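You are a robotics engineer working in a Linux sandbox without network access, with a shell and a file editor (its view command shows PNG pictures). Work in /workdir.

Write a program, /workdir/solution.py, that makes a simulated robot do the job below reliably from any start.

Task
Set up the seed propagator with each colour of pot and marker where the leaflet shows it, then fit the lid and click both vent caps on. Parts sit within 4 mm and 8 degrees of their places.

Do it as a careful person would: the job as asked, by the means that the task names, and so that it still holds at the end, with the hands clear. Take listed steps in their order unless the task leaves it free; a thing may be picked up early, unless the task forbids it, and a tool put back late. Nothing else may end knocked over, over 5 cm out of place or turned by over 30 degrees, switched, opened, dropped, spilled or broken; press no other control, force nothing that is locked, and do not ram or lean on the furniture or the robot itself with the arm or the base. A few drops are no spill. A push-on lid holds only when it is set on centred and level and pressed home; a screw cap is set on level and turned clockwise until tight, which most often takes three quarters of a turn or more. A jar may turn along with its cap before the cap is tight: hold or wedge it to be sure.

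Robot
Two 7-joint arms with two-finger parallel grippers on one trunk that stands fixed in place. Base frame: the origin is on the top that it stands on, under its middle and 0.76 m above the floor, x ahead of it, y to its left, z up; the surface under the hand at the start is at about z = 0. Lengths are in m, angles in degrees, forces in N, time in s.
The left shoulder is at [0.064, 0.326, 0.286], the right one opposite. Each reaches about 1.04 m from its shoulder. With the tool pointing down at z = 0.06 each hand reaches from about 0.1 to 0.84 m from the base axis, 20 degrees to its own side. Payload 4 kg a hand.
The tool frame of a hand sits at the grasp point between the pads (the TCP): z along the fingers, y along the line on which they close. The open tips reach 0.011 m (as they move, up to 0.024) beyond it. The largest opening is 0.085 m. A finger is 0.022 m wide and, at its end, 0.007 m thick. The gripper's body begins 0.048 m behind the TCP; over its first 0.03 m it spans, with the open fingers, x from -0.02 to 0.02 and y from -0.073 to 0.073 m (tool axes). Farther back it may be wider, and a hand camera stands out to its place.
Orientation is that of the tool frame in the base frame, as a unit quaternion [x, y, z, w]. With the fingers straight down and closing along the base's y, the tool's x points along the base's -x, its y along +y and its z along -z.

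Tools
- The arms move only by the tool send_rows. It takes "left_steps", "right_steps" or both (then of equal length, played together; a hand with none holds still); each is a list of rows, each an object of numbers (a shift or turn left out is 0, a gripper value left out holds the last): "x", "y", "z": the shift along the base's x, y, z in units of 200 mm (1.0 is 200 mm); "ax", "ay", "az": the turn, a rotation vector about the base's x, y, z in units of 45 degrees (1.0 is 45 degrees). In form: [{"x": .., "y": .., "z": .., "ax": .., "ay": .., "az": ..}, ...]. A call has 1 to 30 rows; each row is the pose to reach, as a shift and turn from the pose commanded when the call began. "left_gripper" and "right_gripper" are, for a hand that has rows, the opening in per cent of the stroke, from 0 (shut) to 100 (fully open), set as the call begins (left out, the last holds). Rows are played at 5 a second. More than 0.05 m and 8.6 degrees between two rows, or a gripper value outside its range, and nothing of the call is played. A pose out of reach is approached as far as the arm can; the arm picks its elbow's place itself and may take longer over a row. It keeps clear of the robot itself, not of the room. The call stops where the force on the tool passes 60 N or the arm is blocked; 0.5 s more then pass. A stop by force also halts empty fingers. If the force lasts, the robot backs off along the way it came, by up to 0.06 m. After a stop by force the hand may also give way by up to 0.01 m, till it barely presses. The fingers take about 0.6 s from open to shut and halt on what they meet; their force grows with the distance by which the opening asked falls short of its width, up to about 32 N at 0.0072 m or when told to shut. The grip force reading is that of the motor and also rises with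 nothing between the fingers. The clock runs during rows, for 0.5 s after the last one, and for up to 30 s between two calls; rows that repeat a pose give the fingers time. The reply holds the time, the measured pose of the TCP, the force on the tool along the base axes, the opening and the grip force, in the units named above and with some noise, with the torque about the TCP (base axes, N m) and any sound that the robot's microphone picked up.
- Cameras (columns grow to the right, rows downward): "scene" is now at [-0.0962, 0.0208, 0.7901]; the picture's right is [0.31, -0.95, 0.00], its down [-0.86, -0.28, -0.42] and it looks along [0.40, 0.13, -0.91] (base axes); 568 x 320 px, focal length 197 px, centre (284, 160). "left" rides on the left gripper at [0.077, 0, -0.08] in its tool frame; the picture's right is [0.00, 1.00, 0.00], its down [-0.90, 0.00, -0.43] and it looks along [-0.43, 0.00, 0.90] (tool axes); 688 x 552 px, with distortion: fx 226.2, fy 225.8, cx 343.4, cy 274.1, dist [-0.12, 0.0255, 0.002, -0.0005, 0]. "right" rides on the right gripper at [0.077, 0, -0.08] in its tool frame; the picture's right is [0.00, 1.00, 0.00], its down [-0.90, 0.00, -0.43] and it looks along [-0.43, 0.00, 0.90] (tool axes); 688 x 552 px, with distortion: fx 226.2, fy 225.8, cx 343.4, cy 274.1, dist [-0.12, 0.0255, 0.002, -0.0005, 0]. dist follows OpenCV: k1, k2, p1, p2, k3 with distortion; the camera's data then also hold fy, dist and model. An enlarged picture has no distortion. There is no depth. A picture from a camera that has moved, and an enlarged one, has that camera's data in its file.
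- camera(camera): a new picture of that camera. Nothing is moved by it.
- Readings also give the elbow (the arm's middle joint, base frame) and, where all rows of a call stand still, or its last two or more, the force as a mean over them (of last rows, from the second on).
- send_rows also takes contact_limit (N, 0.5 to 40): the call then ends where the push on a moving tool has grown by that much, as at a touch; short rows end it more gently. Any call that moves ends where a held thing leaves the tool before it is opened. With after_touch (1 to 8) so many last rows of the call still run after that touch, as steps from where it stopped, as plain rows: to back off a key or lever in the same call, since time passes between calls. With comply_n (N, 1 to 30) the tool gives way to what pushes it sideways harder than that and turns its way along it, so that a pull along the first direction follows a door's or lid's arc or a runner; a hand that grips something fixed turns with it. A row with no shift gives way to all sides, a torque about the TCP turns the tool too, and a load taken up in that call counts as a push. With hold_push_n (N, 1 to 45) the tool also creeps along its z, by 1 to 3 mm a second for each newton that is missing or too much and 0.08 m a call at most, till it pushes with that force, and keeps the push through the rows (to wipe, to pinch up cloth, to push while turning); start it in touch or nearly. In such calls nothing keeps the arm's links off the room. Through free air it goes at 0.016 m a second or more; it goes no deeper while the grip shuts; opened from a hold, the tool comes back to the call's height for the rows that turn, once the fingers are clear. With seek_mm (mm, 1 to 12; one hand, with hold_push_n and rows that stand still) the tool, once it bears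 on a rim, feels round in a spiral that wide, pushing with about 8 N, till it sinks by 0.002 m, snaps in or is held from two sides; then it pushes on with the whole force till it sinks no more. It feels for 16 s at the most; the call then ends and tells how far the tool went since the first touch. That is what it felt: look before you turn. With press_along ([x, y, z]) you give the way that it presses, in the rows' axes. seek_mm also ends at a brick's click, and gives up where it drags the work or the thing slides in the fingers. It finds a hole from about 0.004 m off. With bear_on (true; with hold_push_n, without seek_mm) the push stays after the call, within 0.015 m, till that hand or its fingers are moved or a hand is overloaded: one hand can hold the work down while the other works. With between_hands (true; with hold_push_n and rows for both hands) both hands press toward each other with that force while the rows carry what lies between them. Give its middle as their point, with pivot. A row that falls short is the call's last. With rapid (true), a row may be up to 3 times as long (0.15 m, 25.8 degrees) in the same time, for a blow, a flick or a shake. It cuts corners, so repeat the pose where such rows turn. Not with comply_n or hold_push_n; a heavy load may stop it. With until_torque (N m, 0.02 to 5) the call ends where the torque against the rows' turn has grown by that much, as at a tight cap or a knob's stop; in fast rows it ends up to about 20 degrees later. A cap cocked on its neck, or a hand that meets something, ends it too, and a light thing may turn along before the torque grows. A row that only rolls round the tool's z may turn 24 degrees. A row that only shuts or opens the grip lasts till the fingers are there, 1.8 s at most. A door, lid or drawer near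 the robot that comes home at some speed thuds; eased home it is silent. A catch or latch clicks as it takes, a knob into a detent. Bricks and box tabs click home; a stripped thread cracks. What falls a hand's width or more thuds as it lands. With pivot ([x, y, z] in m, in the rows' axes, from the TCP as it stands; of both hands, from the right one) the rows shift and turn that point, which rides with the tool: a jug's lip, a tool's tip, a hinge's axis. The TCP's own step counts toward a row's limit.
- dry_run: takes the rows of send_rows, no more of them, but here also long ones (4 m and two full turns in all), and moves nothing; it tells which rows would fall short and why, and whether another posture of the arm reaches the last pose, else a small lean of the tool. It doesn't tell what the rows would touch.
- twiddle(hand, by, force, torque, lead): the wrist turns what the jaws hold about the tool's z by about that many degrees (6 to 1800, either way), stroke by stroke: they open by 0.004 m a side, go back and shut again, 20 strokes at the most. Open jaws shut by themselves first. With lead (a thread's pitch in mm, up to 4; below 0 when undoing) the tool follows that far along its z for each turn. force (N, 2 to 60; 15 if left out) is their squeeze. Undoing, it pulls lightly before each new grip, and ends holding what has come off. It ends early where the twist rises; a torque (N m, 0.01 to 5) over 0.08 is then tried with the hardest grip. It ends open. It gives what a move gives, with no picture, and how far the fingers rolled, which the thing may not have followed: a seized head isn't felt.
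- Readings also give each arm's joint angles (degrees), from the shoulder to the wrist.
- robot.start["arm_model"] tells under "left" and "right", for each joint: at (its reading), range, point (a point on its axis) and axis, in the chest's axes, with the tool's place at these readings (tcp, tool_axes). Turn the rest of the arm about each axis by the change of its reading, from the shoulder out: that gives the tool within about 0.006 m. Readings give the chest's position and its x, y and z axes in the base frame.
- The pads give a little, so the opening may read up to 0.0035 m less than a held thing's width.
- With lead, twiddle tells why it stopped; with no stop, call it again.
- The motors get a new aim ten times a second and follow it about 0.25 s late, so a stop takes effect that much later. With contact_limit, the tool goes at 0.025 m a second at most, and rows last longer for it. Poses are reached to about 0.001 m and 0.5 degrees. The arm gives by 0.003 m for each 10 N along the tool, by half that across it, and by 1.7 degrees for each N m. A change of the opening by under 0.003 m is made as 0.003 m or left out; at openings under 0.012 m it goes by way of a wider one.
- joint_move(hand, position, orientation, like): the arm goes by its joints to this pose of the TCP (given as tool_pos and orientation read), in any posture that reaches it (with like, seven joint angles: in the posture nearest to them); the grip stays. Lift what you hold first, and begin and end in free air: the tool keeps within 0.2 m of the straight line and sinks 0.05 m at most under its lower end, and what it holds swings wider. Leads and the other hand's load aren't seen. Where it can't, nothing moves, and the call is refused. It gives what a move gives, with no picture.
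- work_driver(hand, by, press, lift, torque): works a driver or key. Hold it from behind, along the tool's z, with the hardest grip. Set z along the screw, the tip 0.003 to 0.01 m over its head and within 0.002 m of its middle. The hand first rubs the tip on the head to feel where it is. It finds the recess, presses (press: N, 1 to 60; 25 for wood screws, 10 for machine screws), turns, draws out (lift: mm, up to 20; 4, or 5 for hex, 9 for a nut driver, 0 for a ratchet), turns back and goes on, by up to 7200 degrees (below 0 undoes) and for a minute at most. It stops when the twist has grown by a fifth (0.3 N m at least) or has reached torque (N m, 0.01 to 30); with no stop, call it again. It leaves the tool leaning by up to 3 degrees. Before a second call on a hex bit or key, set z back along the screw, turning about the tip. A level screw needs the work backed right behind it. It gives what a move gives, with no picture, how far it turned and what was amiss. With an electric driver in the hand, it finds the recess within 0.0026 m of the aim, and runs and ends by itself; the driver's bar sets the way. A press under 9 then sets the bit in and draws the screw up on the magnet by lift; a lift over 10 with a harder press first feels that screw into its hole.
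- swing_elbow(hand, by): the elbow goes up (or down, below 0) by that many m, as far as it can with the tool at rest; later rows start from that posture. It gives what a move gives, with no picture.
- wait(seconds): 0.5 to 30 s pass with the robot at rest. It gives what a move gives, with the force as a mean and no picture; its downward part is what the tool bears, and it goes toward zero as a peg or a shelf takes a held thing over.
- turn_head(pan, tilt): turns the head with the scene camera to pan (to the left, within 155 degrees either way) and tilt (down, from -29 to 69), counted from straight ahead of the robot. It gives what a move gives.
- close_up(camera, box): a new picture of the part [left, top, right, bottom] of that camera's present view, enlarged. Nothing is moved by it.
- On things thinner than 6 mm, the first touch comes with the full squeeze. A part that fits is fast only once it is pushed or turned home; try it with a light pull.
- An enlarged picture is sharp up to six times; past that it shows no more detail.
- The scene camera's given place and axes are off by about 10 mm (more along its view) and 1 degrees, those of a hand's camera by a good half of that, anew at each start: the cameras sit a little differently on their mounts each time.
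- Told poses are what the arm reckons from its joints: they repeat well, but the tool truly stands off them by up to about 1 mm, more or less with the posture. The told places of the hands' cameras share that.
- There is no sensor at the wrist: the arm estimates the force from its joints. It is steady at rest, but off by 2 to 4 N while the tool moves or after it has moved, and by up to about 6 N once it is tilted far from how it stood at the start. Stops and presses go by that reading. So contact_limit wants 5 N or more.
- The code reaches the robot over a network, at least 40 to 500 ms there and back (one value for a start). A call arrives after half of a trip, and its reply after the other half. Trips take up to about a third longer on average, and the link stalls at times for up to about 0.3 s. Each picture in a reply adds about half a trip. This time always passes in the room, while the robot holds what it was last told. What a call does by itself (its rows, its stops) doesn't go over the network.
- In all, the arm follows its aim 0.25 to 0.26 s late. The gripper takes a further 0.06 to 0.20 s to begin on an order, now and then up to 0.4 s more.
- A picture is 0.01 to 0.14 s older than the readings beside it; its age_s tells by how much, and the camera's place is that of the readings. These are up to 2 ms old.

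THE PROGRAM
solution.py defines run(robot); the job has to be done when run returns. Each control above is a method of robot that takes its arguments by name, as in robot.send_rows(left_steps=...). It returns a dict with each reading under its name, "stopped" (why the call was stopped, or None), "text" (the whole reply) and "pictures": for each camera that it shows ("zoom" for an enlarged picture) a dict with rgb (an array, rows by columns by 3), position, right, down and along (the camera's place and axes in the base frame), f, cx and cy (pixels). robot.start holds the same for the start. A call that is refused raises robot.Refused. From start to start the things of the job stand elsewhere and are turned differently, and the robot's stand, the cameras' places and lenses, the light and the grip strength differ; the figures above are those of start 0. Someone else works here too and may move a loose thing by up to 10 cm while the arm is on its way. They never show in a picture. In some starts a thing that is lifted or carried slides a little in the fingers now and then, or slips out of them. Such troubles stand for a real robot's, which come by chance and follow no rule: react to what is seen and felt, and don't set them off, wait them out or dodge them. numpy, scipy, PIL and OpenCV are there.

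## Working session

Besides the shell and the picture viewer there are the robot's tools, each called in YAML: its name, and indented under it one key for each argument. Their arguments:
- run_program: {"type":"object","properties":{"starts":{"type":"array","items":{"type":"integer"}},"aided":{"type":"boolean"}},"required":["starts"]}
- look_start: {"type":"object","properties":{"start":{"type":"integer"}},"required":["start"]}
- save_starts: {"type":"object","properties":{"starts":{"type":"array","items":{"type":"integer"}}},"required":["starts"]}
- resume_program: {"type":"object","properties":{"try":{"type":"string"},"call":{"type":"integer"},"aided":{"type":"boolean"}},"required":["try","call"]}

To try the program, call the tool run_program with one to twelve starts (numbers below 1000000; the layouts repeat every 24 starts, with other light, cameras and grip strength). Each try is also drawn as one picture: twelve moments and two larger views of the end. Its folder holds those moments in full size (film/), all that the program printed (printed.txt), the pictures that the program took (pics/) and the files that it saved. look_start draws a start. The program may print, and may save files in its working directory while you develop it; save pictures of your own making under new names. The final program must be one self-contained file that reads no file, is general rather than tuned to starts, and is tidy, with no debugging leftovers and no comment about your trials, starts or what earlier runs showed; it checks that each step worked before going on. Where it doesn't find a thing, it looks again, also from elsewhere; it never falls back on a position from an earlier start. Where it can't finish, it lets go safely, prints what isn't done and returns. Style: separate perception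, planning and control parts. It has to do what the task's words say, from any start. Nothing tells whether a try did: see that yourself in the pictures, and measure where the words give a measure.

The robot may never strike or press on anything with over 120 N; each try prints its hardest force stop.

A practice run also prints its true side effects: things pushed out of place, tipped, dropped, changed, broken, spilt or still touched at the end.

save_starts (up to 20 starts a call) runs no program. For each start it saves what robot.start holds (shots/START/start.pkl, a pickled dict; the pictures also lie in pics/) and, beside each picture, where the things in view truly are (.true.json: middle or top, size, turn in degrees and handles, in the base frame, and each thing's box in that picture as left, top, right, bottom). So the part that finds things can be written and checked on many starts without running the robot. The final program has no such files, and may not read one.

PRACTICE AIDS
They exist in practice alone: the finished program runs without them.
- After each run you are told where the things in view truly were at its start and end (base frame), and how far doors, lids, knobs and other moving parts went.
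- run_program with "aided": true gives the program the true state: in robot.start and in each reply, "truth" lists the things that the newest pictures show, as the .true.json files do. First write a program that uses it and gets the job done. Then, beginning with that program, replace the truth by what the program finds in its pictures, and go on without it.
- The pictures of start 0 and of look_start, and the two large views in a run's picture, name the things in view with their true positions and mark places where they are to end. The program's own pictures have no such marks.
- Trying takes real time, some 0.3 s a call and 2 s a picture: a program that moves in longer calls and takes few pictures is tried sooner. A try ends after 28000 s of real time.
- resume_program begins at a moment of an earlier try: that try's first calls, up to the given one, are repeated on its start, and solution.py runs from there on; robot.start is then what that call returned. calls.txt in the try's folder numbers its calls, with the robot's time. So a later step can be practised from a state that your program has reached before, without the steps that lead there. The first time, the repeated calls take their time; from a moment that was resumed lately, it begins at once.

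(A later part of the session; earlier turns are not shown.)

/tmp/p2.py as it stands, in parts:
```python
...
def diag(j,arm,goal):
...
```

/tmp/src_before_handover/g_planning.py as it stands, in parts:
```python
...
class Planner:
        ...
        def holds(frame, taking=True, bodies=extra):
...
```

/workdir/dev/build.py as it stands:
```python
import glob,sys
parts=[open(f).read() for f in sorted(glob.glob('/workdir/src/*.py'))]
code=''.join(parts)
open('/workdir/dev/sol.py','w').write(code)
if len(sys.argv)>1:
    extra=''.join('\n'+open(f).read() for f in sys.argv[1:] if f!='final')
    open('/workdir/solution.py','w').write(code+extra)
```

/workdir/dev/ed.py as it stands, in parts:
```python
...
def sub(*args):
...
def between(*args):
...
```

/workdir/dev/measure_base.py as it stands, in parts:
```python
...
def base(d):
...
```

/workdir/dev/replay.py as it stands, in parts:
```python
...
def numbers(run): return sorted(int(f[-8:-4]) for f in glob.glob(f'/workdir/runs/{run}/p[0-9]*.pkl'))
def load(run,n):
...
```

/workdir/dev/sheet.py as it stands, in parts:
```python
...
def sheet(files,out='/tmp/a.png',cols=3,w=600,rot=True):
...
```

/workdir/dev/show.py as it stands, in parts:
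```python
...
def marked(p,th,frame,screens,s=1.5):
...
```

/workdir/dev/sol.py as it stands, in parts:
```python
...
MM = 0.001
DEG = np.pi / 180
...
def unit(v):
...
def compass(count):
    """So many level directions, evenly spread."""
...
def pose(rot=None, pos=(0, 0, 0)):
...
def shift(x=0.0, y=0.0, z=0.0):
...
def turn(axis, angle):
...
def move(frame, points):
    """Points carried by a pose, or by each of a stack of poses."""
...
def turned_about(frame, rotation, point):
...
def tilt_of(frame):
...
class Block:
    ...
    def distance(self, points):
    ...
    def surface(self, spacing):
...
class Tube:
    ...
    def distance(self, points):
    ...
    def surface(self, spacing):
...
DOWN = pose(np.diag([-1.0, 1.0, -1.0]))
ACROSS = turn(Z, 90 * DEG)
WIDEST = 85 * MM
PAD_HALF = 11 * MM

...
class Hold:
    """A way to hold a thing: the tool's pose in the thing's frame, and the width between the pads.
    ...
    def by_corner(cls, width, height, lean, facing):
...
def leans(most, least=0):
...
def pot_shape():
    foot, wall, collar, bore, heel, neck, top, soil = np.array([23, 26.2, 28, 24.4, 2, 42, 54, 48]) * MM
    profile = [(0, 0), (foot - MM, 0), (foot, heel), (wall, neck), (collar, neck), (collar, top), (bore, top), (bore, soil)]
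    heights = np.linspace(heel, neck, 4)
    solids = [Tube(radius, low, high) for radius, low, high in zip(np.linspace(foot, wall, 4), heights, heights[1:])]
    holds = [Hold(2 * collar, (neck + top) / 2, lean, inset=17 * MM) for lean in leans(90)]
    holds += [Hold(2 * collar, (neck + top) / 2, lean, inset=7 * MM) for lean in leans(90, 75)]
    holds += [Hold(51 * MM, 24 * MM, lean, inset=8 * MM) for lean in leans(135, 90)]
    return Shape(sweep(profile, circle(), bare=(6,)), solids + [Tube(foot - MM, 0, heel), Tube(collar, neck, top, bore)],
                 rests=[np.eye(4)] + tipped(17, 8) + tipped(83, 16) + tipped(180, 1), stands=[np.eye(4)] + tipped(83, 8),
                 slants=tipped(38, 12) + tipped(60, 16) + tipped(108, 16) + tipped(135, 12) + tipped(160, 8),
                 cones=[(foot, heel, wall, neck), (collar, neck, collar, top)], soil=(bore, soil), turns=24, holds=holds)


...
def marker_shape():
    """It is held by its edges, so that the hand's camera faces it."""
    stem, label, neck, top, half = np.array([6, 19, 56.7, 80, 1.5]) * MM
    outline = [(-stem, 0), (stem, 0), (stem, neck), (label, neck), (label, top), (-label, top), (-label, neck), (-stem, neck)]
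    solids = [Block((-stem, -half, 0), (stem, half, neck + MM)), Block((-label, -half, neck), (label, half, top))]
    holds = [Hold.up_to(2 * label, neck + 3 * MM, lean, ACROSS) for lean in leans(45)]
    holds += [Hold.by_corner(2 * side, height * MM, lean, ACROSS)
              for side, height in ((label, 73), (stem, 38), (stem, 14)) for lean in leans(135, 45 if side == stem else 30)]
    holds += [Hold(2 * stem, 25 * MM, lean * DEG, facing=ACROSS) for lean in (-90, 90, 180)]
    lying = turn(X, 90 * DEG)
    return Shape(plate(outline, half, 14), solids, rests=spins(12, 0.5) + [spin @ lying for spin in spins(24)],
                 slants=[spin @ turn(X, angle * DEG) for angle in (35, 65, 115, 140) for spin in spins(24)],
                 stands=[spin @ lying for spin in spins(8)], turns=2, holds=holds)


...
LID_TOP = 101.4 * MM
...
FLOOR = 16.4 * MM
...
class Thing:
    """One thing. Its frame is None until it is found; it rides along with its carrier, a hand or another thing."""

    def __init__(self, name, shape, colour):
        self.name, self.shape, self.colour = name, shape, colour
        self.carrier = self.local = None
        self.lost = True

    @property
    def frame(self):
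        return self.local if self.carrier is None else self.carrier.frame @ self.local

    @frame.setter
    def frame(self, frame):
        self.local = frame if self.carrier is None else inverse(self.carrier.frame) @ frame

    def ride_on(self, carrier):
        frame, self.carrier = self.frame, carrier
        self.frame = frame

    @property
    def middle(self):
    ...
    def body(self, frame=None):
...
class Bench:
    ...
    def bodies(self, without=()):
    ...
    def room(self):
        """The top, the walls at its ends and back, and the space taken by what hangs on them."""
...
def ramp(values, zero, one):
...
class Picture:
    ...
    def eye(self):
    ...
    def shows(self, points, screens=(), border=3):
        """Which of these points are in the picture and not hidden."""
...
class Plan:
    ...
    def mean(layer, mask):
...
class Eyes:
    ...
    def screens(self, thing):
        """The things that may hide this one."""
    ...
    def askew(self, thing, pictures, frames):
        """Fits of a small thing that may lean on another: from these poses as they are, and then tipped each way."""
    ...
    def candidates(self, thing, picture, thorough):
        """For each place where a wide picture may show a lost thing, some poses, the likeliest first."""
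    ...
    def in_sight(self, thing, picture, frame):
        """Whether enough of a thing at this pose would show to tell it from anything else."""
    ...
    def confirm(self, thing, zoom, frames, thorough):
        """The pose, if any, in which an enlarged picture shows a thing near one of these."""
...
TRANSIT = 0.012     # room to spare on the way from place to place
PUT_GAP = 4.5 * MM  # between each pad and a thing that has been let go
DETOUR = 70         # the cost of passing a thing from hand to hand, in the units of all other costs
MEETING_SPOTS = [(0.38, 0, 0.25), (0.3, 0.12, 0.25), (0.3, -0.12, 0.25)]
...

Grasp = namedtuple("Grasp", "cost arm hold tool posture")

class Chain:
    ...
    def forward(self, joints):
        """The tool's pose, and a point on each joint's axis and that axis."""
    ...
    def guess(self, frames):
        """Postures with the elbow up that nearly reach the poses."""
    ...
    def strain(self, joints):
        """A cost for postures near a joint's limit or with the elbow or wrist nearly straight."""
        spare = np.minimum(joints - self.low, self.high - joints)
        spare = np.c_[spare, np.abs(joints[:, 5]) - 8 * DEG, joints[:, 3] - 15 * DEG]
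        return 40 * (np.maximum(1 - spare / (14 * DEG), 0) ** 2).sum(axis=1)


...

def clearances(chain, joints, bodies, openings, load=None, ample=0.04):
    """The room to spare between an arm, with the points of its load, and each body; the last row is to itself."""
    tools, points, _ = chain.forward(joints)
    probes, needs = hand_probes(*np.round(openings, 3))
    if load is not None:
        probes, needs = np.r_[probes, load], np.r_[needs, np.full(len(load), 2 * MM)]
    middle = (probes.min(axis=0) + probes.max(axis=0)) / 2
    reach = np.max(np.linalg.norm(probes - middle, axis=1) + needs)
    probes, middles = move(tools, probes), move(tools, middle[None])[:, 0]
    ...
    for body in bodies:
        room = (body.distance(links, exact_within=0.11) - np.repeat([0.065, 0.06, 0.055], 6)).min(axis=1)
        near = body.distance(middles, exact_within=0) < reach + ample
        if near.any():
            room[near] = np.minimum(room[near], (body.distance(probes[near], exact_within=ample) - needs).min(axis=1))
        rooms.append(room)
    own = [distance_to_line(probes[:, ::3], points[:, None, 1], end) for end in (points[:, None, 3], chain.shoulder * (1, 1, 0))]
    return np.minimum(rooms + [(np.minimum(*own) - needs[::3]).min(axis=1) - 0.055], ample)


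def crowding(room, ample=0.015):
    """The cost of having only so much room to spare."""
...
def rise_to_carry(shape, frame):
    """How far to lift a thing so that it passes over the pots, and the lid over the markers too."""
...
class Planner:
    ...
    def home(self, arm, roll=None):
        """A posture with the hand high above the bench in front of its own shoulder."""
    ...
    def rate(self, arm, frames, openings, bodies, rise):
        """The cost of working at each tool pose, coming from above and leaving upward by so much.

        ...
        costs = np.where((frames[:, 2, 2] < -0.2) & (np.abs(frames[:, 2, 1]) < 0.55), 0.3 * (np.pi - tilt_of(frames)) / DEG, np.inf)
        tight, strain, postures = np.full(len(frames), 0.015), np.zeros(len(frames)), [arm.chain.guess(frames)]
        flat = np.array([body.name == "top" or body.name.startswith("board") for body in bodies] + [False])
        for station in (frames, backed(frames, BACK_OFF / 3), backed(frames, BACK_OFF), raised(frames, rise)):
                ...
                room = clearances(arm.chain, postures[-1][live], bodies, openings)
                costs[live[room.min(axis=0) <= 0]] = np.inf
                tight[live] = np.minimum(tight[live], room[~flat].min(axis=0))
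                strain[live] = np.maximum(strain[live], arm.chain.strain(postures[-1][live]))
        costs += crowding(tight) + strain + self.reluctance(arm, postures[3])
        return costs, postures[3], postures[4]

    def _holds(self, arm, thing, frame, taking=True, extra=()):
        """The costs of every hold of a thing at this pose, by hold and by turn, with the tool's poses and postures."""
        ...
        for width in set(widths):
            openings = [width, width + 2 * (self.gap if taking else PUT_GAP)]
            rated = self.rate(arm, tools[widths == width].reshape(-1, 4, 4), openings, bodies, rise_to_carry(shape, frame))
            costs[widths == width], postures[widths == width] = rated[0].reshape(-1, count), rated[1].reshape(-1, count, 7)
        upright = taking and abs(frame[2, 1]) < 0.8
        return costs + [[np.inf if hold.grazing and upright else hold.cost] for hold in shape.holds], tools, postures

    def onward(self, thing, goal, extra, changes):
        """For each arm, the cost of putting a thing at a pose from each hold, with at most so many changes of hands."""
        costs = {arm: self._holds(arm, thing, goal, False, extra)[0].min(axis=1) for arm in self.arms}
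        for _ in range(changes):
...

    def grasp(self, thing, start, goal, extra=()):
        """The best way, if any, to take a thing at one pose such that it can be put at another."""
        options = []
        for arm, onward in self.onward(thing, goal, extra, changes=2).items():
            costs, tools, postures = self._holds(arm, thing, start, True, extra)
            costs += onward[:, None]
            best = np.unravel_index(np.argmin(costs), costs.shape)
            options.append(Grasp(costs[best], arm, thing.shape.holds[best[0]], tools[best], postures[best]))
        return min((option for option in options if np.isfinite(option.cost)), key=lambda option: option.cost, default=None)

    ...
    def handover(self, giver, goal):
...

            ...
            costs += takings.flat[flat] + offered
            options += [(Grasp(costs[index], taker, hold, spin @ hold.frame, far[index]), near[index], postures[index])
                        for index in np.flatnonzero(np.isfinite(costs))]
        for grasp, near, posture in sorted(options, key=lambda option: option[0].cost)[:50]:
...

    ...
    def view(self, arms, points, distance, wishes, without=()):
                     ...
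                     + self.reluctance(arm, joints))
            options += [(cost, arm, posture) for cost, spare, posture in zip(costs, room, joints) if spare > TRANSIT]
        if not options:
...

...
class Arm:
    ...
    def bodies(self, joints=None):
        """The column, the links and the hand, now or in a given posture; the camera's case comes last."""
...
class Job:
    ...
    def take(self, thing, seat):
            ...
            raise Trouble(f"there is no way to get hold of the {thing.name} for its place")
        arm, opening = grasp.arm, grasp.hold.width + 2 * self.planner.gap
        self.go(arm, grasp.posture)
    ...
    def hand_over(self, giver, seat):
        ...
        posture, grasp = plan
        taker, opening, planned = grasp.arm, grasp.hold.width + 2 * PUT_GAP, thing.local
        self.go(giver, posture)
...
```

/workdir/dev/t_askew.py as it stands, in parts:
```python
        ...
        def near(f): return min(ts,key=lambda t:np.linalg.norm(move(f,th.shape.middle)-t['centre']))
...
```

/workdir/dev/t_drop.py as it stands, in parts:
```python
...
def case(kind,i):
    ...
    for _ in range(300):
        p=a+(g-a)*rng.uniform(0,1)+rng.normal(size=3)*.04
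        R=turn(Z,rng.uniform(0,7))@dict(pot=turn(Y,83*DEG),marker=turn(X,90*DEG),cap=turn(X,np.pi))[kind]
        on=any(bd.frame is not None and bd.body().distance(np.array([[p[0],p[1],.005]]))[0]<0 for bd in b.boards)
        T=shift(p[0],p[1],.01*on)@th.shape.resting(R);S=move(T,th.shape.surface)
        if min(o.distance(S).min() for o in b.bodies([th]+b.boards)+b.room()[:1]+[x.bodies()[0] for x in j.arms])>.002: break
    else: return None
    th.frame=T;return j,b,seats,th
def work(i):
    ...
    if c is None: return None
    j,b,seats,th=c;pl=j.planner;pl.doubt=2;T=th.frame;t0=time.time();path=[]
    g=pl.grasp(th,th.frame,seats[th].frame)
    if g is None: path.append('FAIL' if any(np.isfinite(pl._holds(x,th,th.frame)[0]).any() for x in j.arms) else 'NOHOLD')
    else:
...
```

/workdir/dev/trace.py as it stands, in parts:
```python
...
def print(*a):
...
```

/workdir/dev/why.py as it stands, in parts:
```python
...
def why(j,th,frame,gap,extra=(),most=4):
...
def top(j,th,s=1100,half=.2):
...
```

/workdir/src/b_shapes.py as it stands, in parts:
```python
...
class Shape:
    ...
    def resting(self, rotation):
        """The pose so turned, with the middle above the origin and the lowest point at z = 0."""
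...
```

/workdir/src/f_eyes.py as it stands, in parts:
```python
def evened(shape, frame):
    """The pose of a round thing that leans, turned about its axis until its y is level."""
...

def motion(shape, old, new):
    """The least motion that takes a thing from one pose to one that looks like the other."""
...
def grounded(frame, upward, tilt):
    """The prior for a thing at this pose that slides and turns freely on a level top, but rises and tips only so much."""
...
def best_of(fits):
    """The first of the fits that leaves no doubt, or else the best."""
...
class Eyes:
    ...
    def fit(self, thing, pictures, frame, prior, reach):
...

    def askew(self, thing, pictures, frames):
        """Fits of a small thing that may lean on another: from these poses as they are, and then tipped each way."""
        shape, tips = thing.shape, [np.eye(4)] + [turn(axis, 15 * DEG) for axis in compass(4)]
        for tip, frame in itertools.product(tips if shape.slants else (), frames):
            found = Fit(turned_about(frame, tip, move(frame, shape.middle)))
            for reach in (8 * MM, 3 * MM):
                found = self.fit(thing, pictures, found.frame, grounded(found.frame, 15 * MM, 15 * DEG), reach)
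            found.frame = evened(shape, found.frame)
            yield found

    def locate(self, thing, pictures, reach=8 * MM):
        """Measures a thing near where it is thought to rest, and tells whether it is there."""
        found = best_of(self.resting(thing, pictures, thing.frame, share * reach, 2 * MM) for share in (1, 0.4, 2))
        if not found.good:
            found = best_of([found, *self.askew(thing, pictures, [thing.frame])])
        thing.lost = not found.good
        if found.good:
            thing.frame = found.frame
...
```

```bash
cd /workdir && cat > /tmp/v.py <<'E'
import sys;sys.path.insert(0,'/workdir/dev')
from show import *
ims=[]
for arg in sys.argv[1:]:
    run,n,name=arg.split(',');n=int(n);ns=numbers(run)
    j,a,p=load(run,n);th=j.by[name];th.lost=True
    c=list(j.eyes.candidates(th,p,True));t=j.truth[name]
    frames=min(c,key=lambda f:np.linalg.norm(move(f[0],th.shape.middle)-t['centre']))
    print(arg,t['centre'],t['tilt'],[(move(f,th.shape.middle)/MM).round().tolist()+[round(tilt_of(f)/DEG)] for f in frames[:4]])
    for m in [m for m in ns if m>n][:4]:
        _,_,z=load(run,m)
        if z.shows(move(frames[0],th.shape.corners)).mean()>.9: break
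    th.lost=True
    f=max([j.eyes.resting(th,[z],fr,8*MM,6*MM) for fr in frames]+list(j.eyes.askew(th,[z],frames[:3])),key=lambda f:f.quality)
    print('  ',m,round(f.quality,2),round(f.tint,2),f.count,j.eyes.in_sight(th,z,f.frame),move(f.frame,th.shape.middle)/MM,tilt_of(f.frame)/DEG)
    ims.append(marked(z,th,f.frame,j.eyes.screens(th)))
sheet(ims,'/tmp/a.png',3,520)
E
python3 /tmp/v.py 014_start111,157,"blue pot" 014_start111,164,"blue pot" 014_start111,211,"blue pot" 014_start103,177,"yellow pot" 014_start101,367,"blue marker" 014_start101,391,"blue marker"
```

```text
014_start111,157,blue pot [0.452, 0.133, 0.039] 46 [[451.0, 129.0, 45.0, 129], [452.0, 132.0, 38.0, 90], [454.0, 134.0, 39.0, 160], [454.0, 134.0, 38.0, 159]]
   158 0.57 0.41 166 True [452.5 137.2  30.6] 114.63817719414025
014_start111,164,blue pot [0.452, 0.133, 0.039] 46 [[454.0, 133.0, 41.0, 158], [447.0, 135.0, 43.0, 160], [453.0, 131.0, 36.0, 90], [449.0, 138.0, 45.0, 81]]
   165 0.5 0.43 199 True [453.1 127.3  27.2] 101.93319044270788
014_start111,211,blue pot [0.452, 0.133, 0.039] 46 [[452.0, 129.0, 34.0, 110], [450.0, 138.0, 43.0, 131], [456.0, 131.0, 41.0, 136], [449.0, 134.0, 36.0, 84]]
   212 0.52 0.43 201 True [452.3 128.4  33.2] 98.4442060400987
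014_start103,177,yellow pot [0.394, 0.13, 0.036] 57 [[389.0, 130.0, 45.0, 133], [388.0, 128.0, 46.0, 109], [395.0, 120.0, 46.0, 59], [388.0, 119.0, 37.0, 60]]
   178 0.55 0.44 149 True [390.8 131.   46.3] 130.29948376808403
014_start101,367,blue marker [0.388, 0.363, 0.018] 84 [[373.0, 356.0, 24.0, 58], [396.0, 369.0, 21.0, 67], [391.0, 354.0, 26.0, 111], [396.0, 361.0, 22.0, 115]]
   368 0.57 0.51 171 True [389.3 362.2  18.8] 99.42613234822211
014_start101,391,blue marker [0.388, 0.363, 0.018] 84 [[388.0, 370.0, 1.0, 90], [388.0, 370.0, 1.0, 90], [403.0, 362.0, 5.0, 90], [404.0, 367.0, 3.0, 90]]
   392 0.67 0.63 128 True [387.8 365.2  11.4] 84.25400643543722
```

View /tmp/a.png

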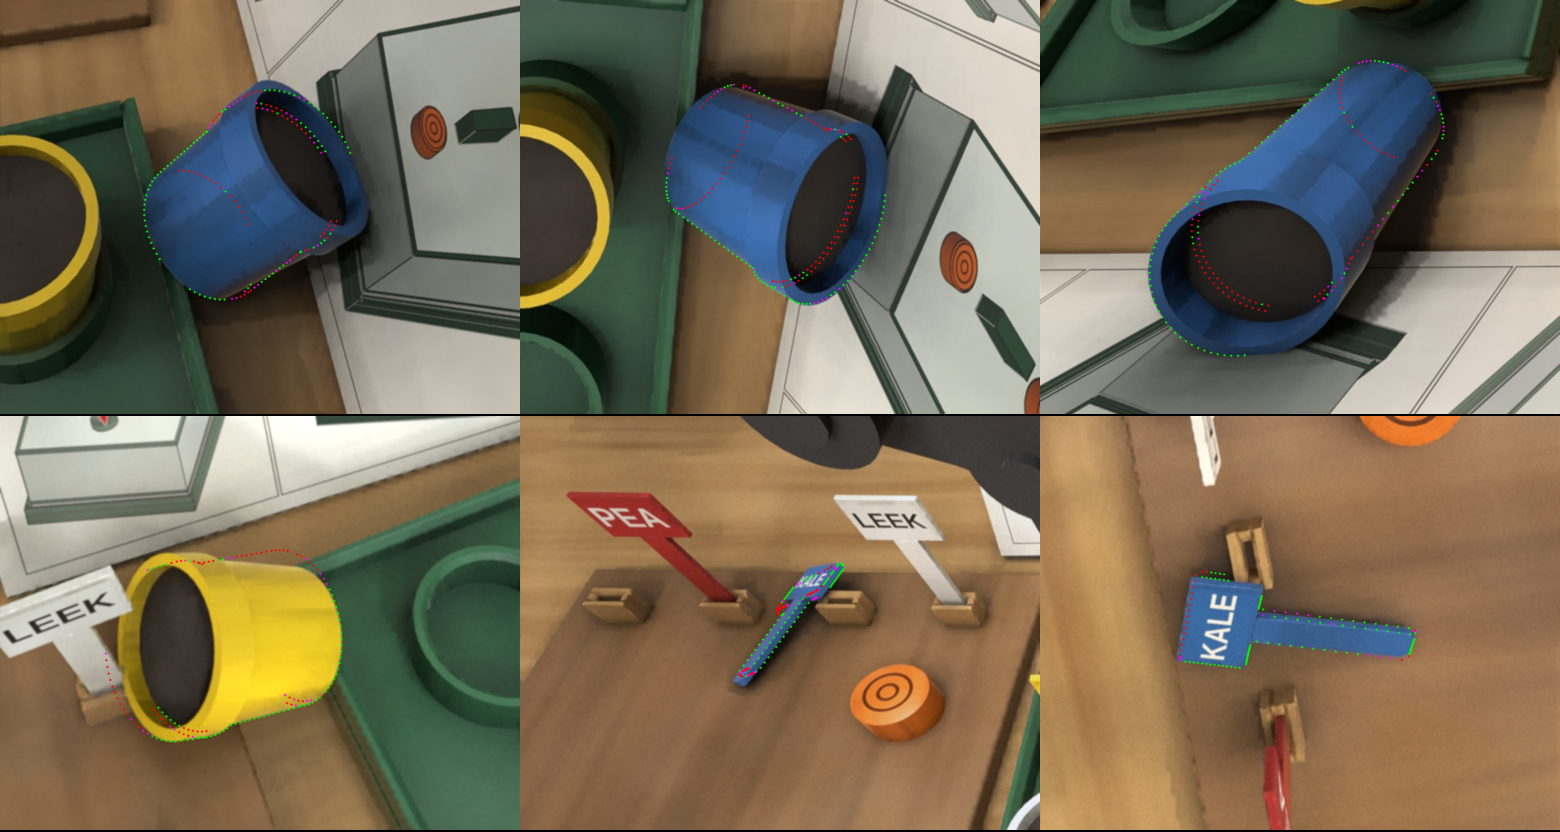

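```bash
cd /workdir && cat > /tmp/e.py <<'E'
import sys;sys.path.insert(0,'/workdir/dev')
from ed import *
between('src/f_eyes.py','    def askew(','    def locate(','''    def askew(self, thing, pictures, frames):
        """Fits of a small thing that may lean on another: from these poses, then from round about the best fit so far."""
        shape, fits = thing.shape, []
        for _ in range(3 if frames and shape.slants else 0):
            for frame in frames + [mirrored(shape, frame, pictures[0].eye) for frame in frames]:
                for reach in (8 * MM, 3 * MM):
                    found = self.fit(thing, pictures, frame, grounded(frame, 15 * MM, 15 * DEG), reach)
                    frame = found.frame = evened(shape, found.frame)
                fits.append(found)
                yield found
            best = max(fits, key=lambda entry: entry.quality)
            if best.quality < 0.4:
                return
            frames = [turned_about(best.frame, turn(axis, 20 * DEG), move(best.frame, shape.middle))
                      for axis in compass(4) @ best.frame[:3, :3].T * shape.round + (1 - shape.round) * np.array([X, -X, Z, -Z]) @ best.frame[:3, :3].T]

''')
sub('''            frames = [turned_about(best.frame, turn(axis, 20 * DEG), move(best.frame, shape.middle))
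                      for axis in compass(4) @ best.frame[:3, :3].T * shape.round + (1 - shape.round) * np.array([X, -X, Z, -Z]) @ best.frame[:3, :3].T]
''','''            frames = [best.frame @ turned_about(np.eye(4), turn(axis, sign * 20 * DEG), shape.middle)
                      for axis in (X, Y if shape.round else Z) for sign in (-1, 1)]
''')
sub('def motion(shape, old, new):','''def mirrored(shape, frame, eye):
    """The pose that has the same outline from the eye, but with near and far exchanged."""
    middle = move(frame, shape.middle)
    ray = unit(middle - eye)
    return turned_about(frame, pose(np.eye(3) - 2 * np.outer(ray, ray)), middle) @ np.diag([1, -1, 1, 1])


def motion(shape, old, new):''',
'''            found = best_of([found, *self.askew(thing, pictures, [thing.frame])])''','''            found = best_of(itertools.chain([found], self.askew(thing, pictures, [thing.frame])))''')
E
python3 /tmp/e.py && python3 dev/build.py && time python3 dev/t_askew.py 014_start97,345,440,"white marker" 014_start101,360,450,"blue marker" 014_start103,150,240,"yellow pot" 014_start106,184,270,"red pot" 014_start111,148,230,"blue pot"
```

```text
014_start97,345,440,white marker | 350:nozoom | 357:miss | 361:OK 6mm 105/110 | 373:OK 4mm 105/110 | 381:OK 4mm 109/110 | 387:OK 6mm 109/110 | 391:OK 2mm 108/110 | 399:OK 3mm 109/110 | 406:nozoom | 411:miss | 416:OK 4mm 109/110 | 426:nozoom,miss | 435: 98s
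014_start101,360,450,blue marker | 360:OK 7mm 84/84 | 367:BAD 22mm 65/84 | 374: | 379:OK 1mm 85/84 | 384:OK 8mm 81/84 | 391:OK 1mm 82/84 | 400:OK 2mm 78/84 | 407:OK 7mm 82/84 | 414:miss!,miss,OK 3mm 84/84 | 423: | 428:OK 8mm 84/84 | 435:BAD 15mm 63/84 | 444: | 448:OK 2mm 87/84 22s
014_start103,150,240,yellow pot | 150:nozoom!,nozoom!,miss!,miss | 156:miss,nozoom | 160:OK 2mm 57/57 | 165:OK 3mm 57/57 | 177:OK 2mm 57/57 | 183:OK 5mm 60/57 | 190:OK 2mm 58/57 | 197:OK 2mm 57/57 | 204:OK 2mm 57/57 | 212:nozoom,miss,nozoom | 220:nozoom! | 224:OK 1mm 57/57 | 230:miss,nozoom | 235:OK 1mm 57/57 | 240:nozoom!,nozoom 63s
014_start106,184,270,red pot | 186:OK 2mm 48/48 | 193:OK 2mm 48/48 | 198:OK 2mm 48/48 | 204:OK 2mm 48/48 | 211:OK 4mm 48/48 | 221: | 227:OK 3mm 47/48 | 236:OK 4mm 47/48 | 242: | 246:OK 1mm 48/48 | 253:nozoom! | 260: | 264:OK 1mm 48/48 | 269:OK 3mm 48/48 30s
014_start111,148,230,blue pot | 150:OK 2mm 46/46 | 157:OK 1mm 46/46 | 164:OK 1mm 46/46 | 170:miss | 174: | 179: | 185: | 191: | 194: | 198:miss! | 202:miss!,miss! | 207: | 211:OK 1mm 46/46 | 218:OK 1mm 46/46 | 224: | 227: | 230: 24s
real	2m2.920s
user	3m50.166s
sys	0m1.256s
```

```bash
cd /workdir && cat > dev/w.py <<'E'
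"""w.py run,n,name ...: why there is no hold (true pose as start of the fit if t)"""
import sys;sys.path.insert(0,'/workdir/dev')
from why import *
import time
def state(arg):
    run,n,name=arg.split(',')
    n=max(k for k in numbers(run) if k<=int(n))
    j,a,p=load(run,n);th=j.by[name];b=j.bench;b.unsafe_below=.075;seats=b.seats(C,C)
    if th.lost: j.eyes.locate(th,[p])
    for a in j.arms: a.joints=j.planner.home(a,0);a.frame=a.chain.forward(a.joints[None])[0][0]
    return j,b,seats,th
if __name__=='__main__':
    ims=[]
    for arg in sys.argv[1:]:
        j,b,seats,th=state(arg)
        print(arg,th.middle/MM,th.frame[:3,2],j.truth[th.name]['centre'],np.round(b.ends,3))
        j.planner.doubt=2
        print('  take',why(j,th,th.frame,j.planner.gap))
        g=j.planner.grasp(th,th.frame,seats[th].frame);print('  grasp',g and (g.arm.side,round(g.cost),round(g.hold.width/MM),round(g.hold.lean/DEG)))
        ims.append(top(j,th))
    sheet(ims,'/tmp/a.png',5,330)
E
for c in "100 yellow.pot" "100 red.marker" "109 white.pot" "109 blue.marker" "115 blue.pot"; do set -- $c; grep -m2 "no way to get hold of the $2" runs/014_start$1/log.txt | cut -c1-100; done
```

```text
[95 175s 227r] ** Trying again: there is no way to get hold of the yellow pot for its place.
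[133 275s 317r] ** Trying again: there is no way to get hold of the yellow pot for its place.
[453 806s 1001r] ** Trying again: there is no way to get hold of the red marker for its place.
[458 810s 1009r] ** Trying again: there is no way to get hold of the red marker for its place.
[170 313s 359r] ** Trying again: there is no way to get hold of the white pot for its place.
[192 358s 412r] ** Trying again: there is no way to get hold of the white pot for its place.
[310 600s 696r] ** Trying again: there is no way to get hold of the blue marker for its place.
[314 606s 702r] ** Trying again: there is no way to get hold of the blue marker for its place.
[127 220s 280r] ** Trying again: there is no way to get hold of the blue pot for its place.
[133 241s 294r] ** Trying again: there is no way to get hold of the blue pot for its place.
```

```bash
cd /workdir && python3 dev/w.py 014_start100,95,"yellow pot" 014_start100,453,"red marker" 014_start109,170,"white pot" 014_start109,310,"blue marker" 014_start115,133,"blue pot"
```

```text
014_start100,95,yellow pot [268.  420.6 123.5] [-0.  0.  1.] [0.176, 0.599, 0.025] [-0.7  0.6]
  take [(40, 'l w56 l45 0:mast'), (40, 'l w56 l45 0:mast'), (40, 'l w56 l45 0:mast'), (40, 'l w56 l30 0:mast')]
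  grasp ('left', 20, 56, 0)
014_start100,453,red marker [188.  -33.1 140.7] [ 0.1 -0.   1. ] [0.206, -0.026, 0.018] [-0.7  0.6]
  take [(40, 'r w38 l30 0:mast'), (40, 'r w38 l30 0:mast'), (40, 'r w38 l15 0:mast'), (40, 'r w38 l-30 0:mast')]
  grasp ('right', 29, 38, 0)
014_start109,170,white pot [398.9  -4.3 216. ] [-1.  -0.2  0.2] [0.449, 0.084, 0.026] [-0.7  0.6]
  take [(40, 'r w56 l75 0:mast'), (40, 'r w56 l75 0:mast'), (40, 'r w56 l75 0:mast'), (40, 'r w56 l75 0:mast')]
  grasp ('left', 59, 56, -30)
014_start109,310,blue marker [352.   39.1 130.1] [ 0. -0.  1.] [0.452, 0.008, 0.002] [-0.7  0.6]
  take [(40, 'r w38 l30 0:mast'), (40, 'r w38 l30 0:mast'), (40, 'r w38 l15 0:mast'), (40, 'r w38 l0 0:mast')]
  grasp ('right', 28, 38, 0)
014_start115,133,blue pot [133.8 428.6  25.3] [-0.5  0.8  0.1] [0.133, 0.429, 0.026] [-0.8  0.5]
  take [(-1, 'l w51 l-135 2:self'), (-4, 'l w51 l120 0:top'), (-5, 'l w51 l-135 0:top'), (-6, 'r w51 l-135 2:left arm')]
  grasp None
```

View /tmp/a.png

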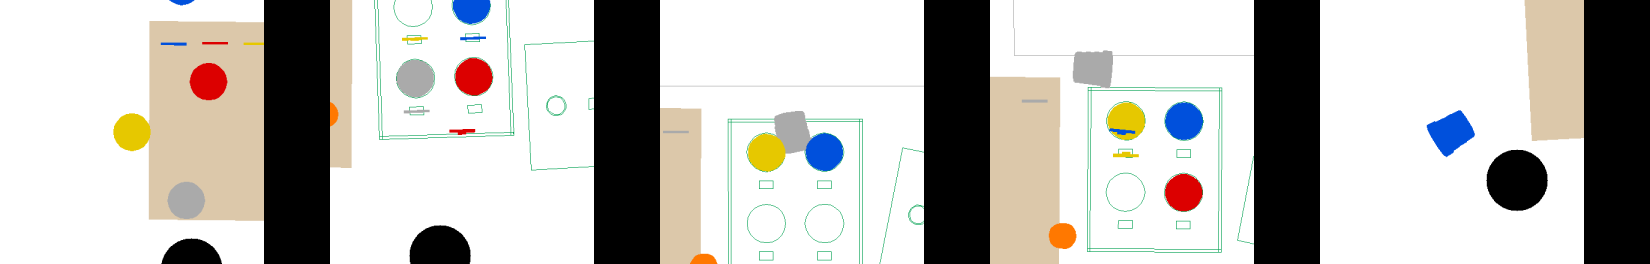

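```bash
cd /workdir && python3 - <<'E'
import sys;sys.path.insert(0,'dev')
from ed import *
sub('dev/w.py','''    if th.lost: j.eyes.locate(th,[p])
''','''    if th.lost:
        for m in [k for k in numbers(run) if k<n][::-1]:
            w=load(run,m)[2]
            if j.wide: break
        load(run,n);th.frame=next(f for f in (j.eyes.confirm(th,p,fr,True) for fr in j.eyes.candidates(th,w,True)) if f is not None);th.lost=False
''')
E
python3 dev/w.py 014_start100,95,"yellow pot" 014_start100,453,"red marker" 014_start109,170,"white pot" 014_start109,310,"blue marker"
```

```text
014_start100,95,yellow pot [176.8 599.9  24.7] [-0.9 -0.4  0.1] [0.176, 0.599, 0.025] [-0.7  0.6]
  take [(-57, 'l w56 l90 0:left wall'), (-57, 'l w51 l105 2:left wall'), (-57, 'l w51 l-105 0:left wall'), (-63, 'l w51 l-120 2:left wall')]
  grasp None
014_start100,453,red marker [208.3 -25.2  16.2] [0.4 0.9 0. ] [0.206, -0.026, 0.018] [-0.7  0.6]
  take [(-3, 'r w12 l-90 0:red pot'), (-3, 'r w12 l-75 0:red pot'), (-3, 'r w12 l-105 0:red pot'), (-3, 'l w12 l75 0:red pot')]
  grasp None
014_start109,170,white pot [449.7  83.9  25. ] [-0.1 -1.   0.1] [0.449, 0.084, 0.026] [-0.7  0.6]
  take [(-4, 'r w51 l90 0:base'), (-4, 'l w51 l90 0:base'), (-5, 'r w56 l90 0:yellow pot'), (-5, 'r w56 l-90 0:yellow pot')]
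  grasp None
014_start109,310,blue marker [454.6   9.7  -3.2] [-0.2 -1.   0. ] [0.452, 0.008, 0.002] [-0.7  0.6]
  take [(-4, 'r w38 l90 0:leaflet'), (-4, 'r w38 l-90 0:leaflet'), (-4, 'r w12 l45 0:blue pot'), (-4, 'r w12 l-105 0:leaflet')]
  grasp None
```

```bash
cd /workdir && cat > /tmp/e.py <<'E'
import sys;sys.path.insert(0,'/workdir/dev')
from ed import *
sub('''ACROSS = turn(Z, 90 * DEG)
''','''ACROSS = turn(Z, 90 * DEG)
ENDWAYS = pose(np.transpose([Y, Z, X]))
''',
'''    holds += [Hold(51 * MM, 24 * MM, lean, inset=8 * MM) for lean in leans(135, 90)]
''','''    holds += [Hold(51 * MM, 24 * MM, lean, inset=8 * MM) for lean in leans(135, 90)]
    holds += [Hold(top, top / 2, 90 * DEG, inset=6 * MM, facing=ENDWAYS)]
''',
'''    holds += [Hold(2 * stem, 25 * MM''','''    holds += [Hold.by_corner(top - neck, (neck + top) / 2, side * lean * DEG, shift(x=x * MM) @ ENDWAYS)
              for lean, x in ((60, 13), (90, 19), (120, 13)) for side in (-1, 1)]
    holds += [Hold(2 * stem, 25 * MM''')
sub('dev/t_drop.py','''        p=a+(g-a)*rng.uniform(0,1)+rng.normal(size=3)*.04
''','''        p=a+(g-a)*rng.uniform(0,1)+rng.normal(size=3)*dict(pot=.08,marker=.03,cap=.07)[kind]
''','''        T=shift(p[0],p[1],.01*on)@th.shape.resting(R);S=move(T,th.shape.surface)
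        if min(o.distance(S).min() for o in b.bodies([th]+b.boards)+b.room()[:1]+[x.bodies()[0] for x in j.arms])>.002: break
''','''        z=FLOOR+.0005 if b.base.body().distance(np.array([[p[0],p[1],.005]]))[0]<0 else .01*on
        if kind=='cap' and b.lid.body().distance(np.array([[p[0],p[1],.05]]))[0]<0: z=b.lid.frame[2,3]+LID_TOP+.0005
        T=shift(p[0],p[1],z)@th.shape.resting(R);S=move(T,np.concatenate([s.surface(.004) for s in th.shape.hull]))
        if min(o.distance(S).min() for o in b.bodies([th]+b.boards)+[o for o in b.room() if o.name!='top']+[x.bodies()[0] for x in j.arms])>.0002: break
''')
E
python3 /tmp/e.py && python3 dev/build.py && python3 dev/w.py 014_start100,95,"yellow pot" 014_start100,453,"red marker" 014_start109,170,"white pot" 014_start109,310,"blue marker" 014_start115,133,"blue pot" | grep -v ^014; (python3 dev/t_drop.py pot 100; python3 dev/t_drop.py marker 100;  python3 dev/t_drop.py cap 100) 2>&1 | cut -c1-600
```

```text
  take [(-33, 'r w54 l90 1:left wall'), (-57, 'l w56 l90 0:left wall'), (-57, 'l w51 l105 2:left wall'), (-57, 'l w51 l-105 0:left wall')]
  grasp None
  take [(-3, 'r w12 l-90 0:red pot'), (-3, 'r w12 l-75 0:red pot'), (-3, 'r w12 l-105 0:red pot'), (-3, 'l w12 l75 0:red pot')]
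  grasp None
  take [(-3, 'r w54 l90 0:leaflet'), (-3, 'l w54 l90 0:leaflet'), (-4, 'r w54 l90 0:white marker'), (-4, 'r w51 l90 0:base')]
  grasp None
  take [(-4, 'r w38 l90 0:leaflet'), (-4, 'r w38 l-90 0:leaflet'), (-4, 'r w12 l45 0:blue pot'), (-4, 'r w12 l-105 0:leaflet')]
  grasp None
  take [(-1, 'l w51 l-135 2:self'), (-4, 'l w51 l120 0:top'), (-5, 'l w51 l-135 0:top'), (-6, 'r w51 l-135 2:left arm')]
  grasp None
[(42, 'N'), (48, 'N'), (53, 'N'), (63, 'N'), (65, 'N')]
Counter({'[1]': 70, '[]': 22, "['NOHOLD']": 5, '[1, 1]': 3}) time 1.7439999999999998 5.0
[]
Counter({'[1]': 87, '[1, 1]': 11, '[]': 2}) time 1.2679999999999998 2.1
[(7, 'N'), (14, 'N'), (19, 'N'), (20, 'N'), (21, 'N'), (23, 'N'), (47, 'N'), (49, 'N'), (55, 'N'), (58, 'N'), (72, 'N'), (89, 'N'), (96, 'N'), (97, 'N')]
Counter({'[1]': 86, "['NOHOLD']": 14}) time 1.7479999999999998 3.2
```

```bash
cd /workdir && cat > /tmp/e.py <<'E'
import sys;sys.path.insert(0,'/workdir/dev')
from ed import *
sub('''PUT_GAP = 4.5 * MM  # between each pad and a thing that has been let go
''','''GAPS = np.array([7, 4.5, 3]) * MM   # between each pad and a thing that is to be taken, as far as there is room
PUT_GAP = 4.5 * MM  # between each pad and a thing that has been let go
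TOUCHING = -4 * MM  # the room to spare that stands for a touch, with all margins used up
''',
'Grasp = namedtuple("Grasp", "cost arm hold tool posture")','Grasp = namedtuple("Grasp", "cost arm hold opening tool posture")',
'''def clearances(chain''','''def spare(distances, needs):
    """How much more room there is than is needed; from 0 down to TOUCHING as the margin is used up."""
    return np.where(distances > needs, distances - needs, TOUCHING * (1 - distances / needs))


def clearances(chain''',
'''        room = (body.distance(links, exact_within=0.11) - np.repeat([0.065, 0.06, 0.055], 6)).min(axis=1)
''','''        room = spare(body.distance(links, exact_within=0.11) - np.repeat([0.055, 0.05, 0.045], 6), 0.01).min(axis=1)
''',
'(body.distance(probes[near], exact_within=ample) - needs).min(axis=1))','spare(body.distance(probes[near], exact_within=ample), needs).min(axis=1))',
'[(np.minimum(*own) - needs[::3]).min(axis=1) - 0.055]','[spare(np.minimum(*own) - 0.055, needs[::3]).min(axis=1)]',
'''        spare = np.minimum(joints - self.low, self.high - joints)
        spare = np.c_[spare, np.abs(joints[:, 5]) - 8 * DEG, joints[:, 3] - 15 * DEG]
        return 40 * (np.maximum(1 - spare / (14 * DEG), 0) ** 2).sum(axis=1)''',
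'''        play = np.minimum(joints - self.low, self.high - joints)
        play = np.c_[play, np.abs(joints[:, 5]) - 8 * DEG, joints[:, 3] - 15 * DEG]
        return 40 * (np.maximum(1 - play / (14 * DEG), 0) ** 2).sum(axis=1)''',
'for cost, spare, posture in zip(costs, room, joints) if spare > TRANSIT]','for cost, free, posture in zip(costs, room, joints) if free > TRANSIT]',
'''    @property
    def gap(self):
        """The gap between each pad and a thing before it is taken. It narrows with the doubt, to fit tight places."""
        return max(7 - 2 * self.doubt, 3) * MM

''','',
'''        tight, strain, postures = np.full(len(frames), 0.015), np.zeros(len(frames)), [arm.chain.guess(frames)]
''','''        (tight, overdrawn, strain), postures = np.outer((0.015, 0, 0), np.ones(len(frames))), [arm.chain.guess(frames)]
''',
'''                costs[live[room.min(axis=0) <= 0]] = np.inf
''','''                overdrawn[live] = np.maximum(overdrawn[live], room.min(axis=0) / TOUCHING)
                costs[overdrawn > 0.9] = np.inf
''',
'''        costs += crowding(tight) + strain + self''','''        costs += crowding(tight) + 100 * (overdrawn > 0) + 200 * overdrawn + strain + self''',
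'def _holds(self, arm, thing, frame, taking=True, extra=()):','def _holds(self, arm, thing, frame, gap, extra=()):',
'''            openings = [width, width + 2 * (self.gap if taking else PUT_GAP)]
            rated = self.rate(arm, tools[widths == width].reshape(-1, 4, 4), openings, bodies, rise_to_carry(shape, frame))
''','''            rated = self.rate(arm, tools[widths == width].reshape(-1, 4, 4), [width, width + 2 * gap], bodies,
                              rise_to_carry(shape, frame))
''',
'''        upright = taking and abs(frame[2, 1]) < 0.8
        return costs + [[np.inf if hold.grazing and upright else hold.cost] for hold in shape.holds], tools, postures
''','''        return costs + [[hold.cost] for hold in shape.holds], tools, postures

    def takings(self, arm, thing, frame, gap, extra=()):
        """The same for picking a thing up; only one that lies flat can be taken by a grazing hold."""
        costs, tools, postures = self._holds(arm, thing, frame, gap, extra)
        costs[[hold.grazing and abs(frame[2, 1]) < 0.8 for hold in thing.shape.holds]] = np.inf
        return costs + 12 * (GAPS[0] - gap) / MM, tools, postures
''',
'self._holds(arm, thing, goal, False, extra)','self._holds(arm, thing, goal, PUT_GAP, extra)',
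'''        for arm, onward in self.onward(thing, goal, extra, changes=2).items():
            costs, tools, postures = self._holds(arm, thing, start, True, extra)
            costs += onward[:, None]
            best = np.unravel_index(np.argmin(costs), costs.shape)
            options.append(Grasp(costs[best], arm, thing.shape.holds[best[0]], tools[best], postures[best]))
''','''        for (arm, onward), gap in itertools.product(self.onward(thing, goal, extra, changes=2).items(), GAPS):
            costs, tools, postures = self.takings(arm, thing, start, gap, extra)
            costs += onward[:, None]
            best = np.unravel_index(np.argmin(costs), costs.shape)
            hold = thing.shape.holds[best[0]]
            options.append(Grasp(costs[best], arm, hold, hold.width + 2 * gap, tools[best], postures[best]))
''',
'''            options += [(Grasp(costs[index], taker, hold, spin @ hold.frame, far[index]), near[index], postures[index])
                        for index in np.flatnonzero(np.isfinite(costs))]''','''            options += [(Grasp(costs[index], taker, hold, hold.width + 2 * PUT_GAP, spin @ hold.frame, far[index]),
                         near[index], postures[index]) for index in np.flatnonzero(np.isfinite(costs))]''',
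'arm, opening = grasp.arm, grasp.hold.width + 2 * self.planner.gap','arm, opening = grasp.arm, grasp.opening',
'taker, opening, planned = grasp.arm, grasp.hold.width + 2 * PUT_GAP, thing.local','taker, opening, planned = grasp.arm, grasp.opening, thing.local',
)
sub('dev/w.py','why(j,th,th.frame,j.planner.gap)','why(j,th,th.frame,3*MM)','j.planner.doubt=2','j.planner.doubt=0')
sub('dev/t_drop.py','pl._holds(x,th,th.frame)[0]','pl.takings(x,th,th.frame,3*MM)[0]','pl.doubt=2;','')
E
python3 /tmp/e.py && python3 dev/build.py && python3 dev/w.py 014_start100,95,"yellow pot" 014_start100,453,"red marker" 014_start109,170,"white pot" 014_start109,310,"blue marker" 014_start115,133,"blue pot" | grep -v ^014; (python3 dev/t_drop.py pot 70;  python3 dev/t_drop.py cap 100) 2>&1 | cut -c1-600
```

```text
  take [(-124, 'r w54 l90 1:left wall'), (-124, 'l w54 l90 1:left wall'), (-132, 'r w54 l90 1:left wall'), (-139, 'l w54 l90 1:left wall')]
  grasp None
  take [(-3, 'r w12 l-105 0:red pot'), (-3, 'l w12 l-120 0:lid'), (-3, 'l w12 l-105 0:red pot'), (-5, 'r w38 l-75 0:white pot')]
  grasp ('left', 512, 12, -120)
  take [(-1, 'r w54 l90 0:leaflet'), (-1, 'l w54 l90 0:leaflet'), (-4, 'r w54 l90 0:white marker'), (-6, 'r w54 l90 2:drawers')]
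  grasp ('right', 339, 54, 90)
  take [(-6, 'r w23 l-120 0:blue pot'), (-6, 'l w23 l-120 0:blue pot'), (-7, 'r w12 l90 0:top'), (-7, 'r w12 l75 0:leaflet')]
  grasp None
  take [(-1, 'l w51 l-135 2:self'), (-6, 'r w51 l135 2:left arm'), (-6, 'r w51 l-135 2:left arm'), (-7, 'r w51 l135 1:left hand')]
  grasp ('left', 447, 51, -135)
[(48, 'N'), (53, 'N'), (65, 'N')]
Counter({'[1]': 46, '[]': 19, "['NOHOLD']": 3, '[1, 1]': 2}) time 2.0357142857142856 5.5
[(7, 'N'), (14, 'N'), (19, 'N'), (21, 'N'), (23, 'N'), (47, 'N'), (49, 'N'), (55, 'N'), (72, 'N'), (96, 'N')]
Counter({'[1]': 90, "['NOHOLD']": 10}) time 2.219 3.5
```

```bash
cd /workdir && python3 - <<'E'
import sys;sys.path.insert(0,'dev')
from ed import *
sub('''    return np.where(distances > needs, distances - needs, TOUCHING * (1 - distances / needs))
''','''    return np.maximum(distances - needs, 0) + TOUCHING * ramp(distances, needs, 0) + np.minimum(distances, 0)
''')
E
python3 dev/build.py; python3 dev/why.py cap 7,14,19,21,23,47,49,55,72,96 | cut -c1-170; cp /tmp/a.png /tmp/b.png; python3 dev/why.py pot 48,53,65 | cut -c1-170
```

```text
7 [139.9 -17.6   8.1] [(-5, 'l w38 l165 0:lid'), (-5, 'l w38 l-165 0:lid'), (-7, 'r w38 l165 0:mast'), (-7, 'r w38 l-165 0:lid')]
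14 [104.  -74.5   8.1] [(-12, 'l w38 l165 0:lid'), (-12, 'l w38 l-165 0:lid'), (-13, 'l w38 l150 0:lid'), (-13, 'l w38 l-150 0:lid')]
19 [147.  -10.9   8.1] [(-4, 'r w38 l-165 0:base'), (-5, 'r w38 l165 0:lid'), (-5, 'r w38 l165 0:lid'), (-6, 'r w38 l135 0:base')]
21 [458.8  92.9   8.1] [(-15, 'r w38 l135 0:lid'), (-15, 'r w38 l-135 0:lid'), (-15, 'l w38 l135 0:lid'), (-15, 'l w38 l-135 0:lid')]
23 [145.  165.2   8.1] [(-6, 'r w38 l135 0:board 1'), (-6, 'r w38 l-135 0:board 1'), (-6, 'l w38 l-135 0:board 1'), (-7, 'r w38 l135 0:board 1')]
47 [69.8 -6.1  8.1] [(-19, 'r w38 l180 0:mast'), (-19, 'r w38 l-180 0:mast'), (-19, 'l w38 l180 0:mast'), (-19, 'l w38 l150 1:mast')]
49 [89.8 -1.6  8.1] [(-7, 'r w38 l-135 0:lid'), (-11, 'r w38 l-135 0:mast'), (-14, 'r w38 l180 0:lid'), (-14, 'r w38 l-180 0:lid')]
55 [276.4 130.2   8.1] [(-7, 'l w38 l-135 0:board 1'), (-8, 'r w38 l165 0:board 1'), (-8, 'r w38 l-165 0:board 1'), (-9, 'r w38 l165 0:board 1')]
72 [137.   67.6   8.1] [(-12, 'l w38 l165 0:mast'), (-14, 'r w38 l165 0:lid'), (-14, 'r w38 l-165 0:lid'), (-15, 'r w38 l165 0:lid')]
96 [109.4  90.4   8.1] [(-4, 'l w38 l165 0:mast'), (-5, 'r w38 l180 0:lid'), (-5, 'r w38 l165 0:lid'), (-5, 'r w38 l-180 0:lid')]
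48 [377.2 376.7  26. ] [(-3, 'l w56 l90 0:red marker'), (-3, 'l w56 l90 0:blue marker'), (-3, 'l w56 l-90 0:red marker'), (-3, 'l w56 l-90 0:blue marker')]
53 [537.8  17.6  26. ] [(-5, 'r w51 l120 1:leaflet'), (-5, 'r w51 l120 1:leaflet'), (-5, 'r w51 l105 2:leaflet'), (-5, 'r w51 l105 2:leaflet')]
65 [554.4 389.7  26. ] [(-4, 'l w56 l-60 2:drawers'), (-5, 'l w54 l90 0:blue marker'), (-10, 'r w51 l105 2:drawers'), (-10, 'r w51 l-105 2:drawers')]
```

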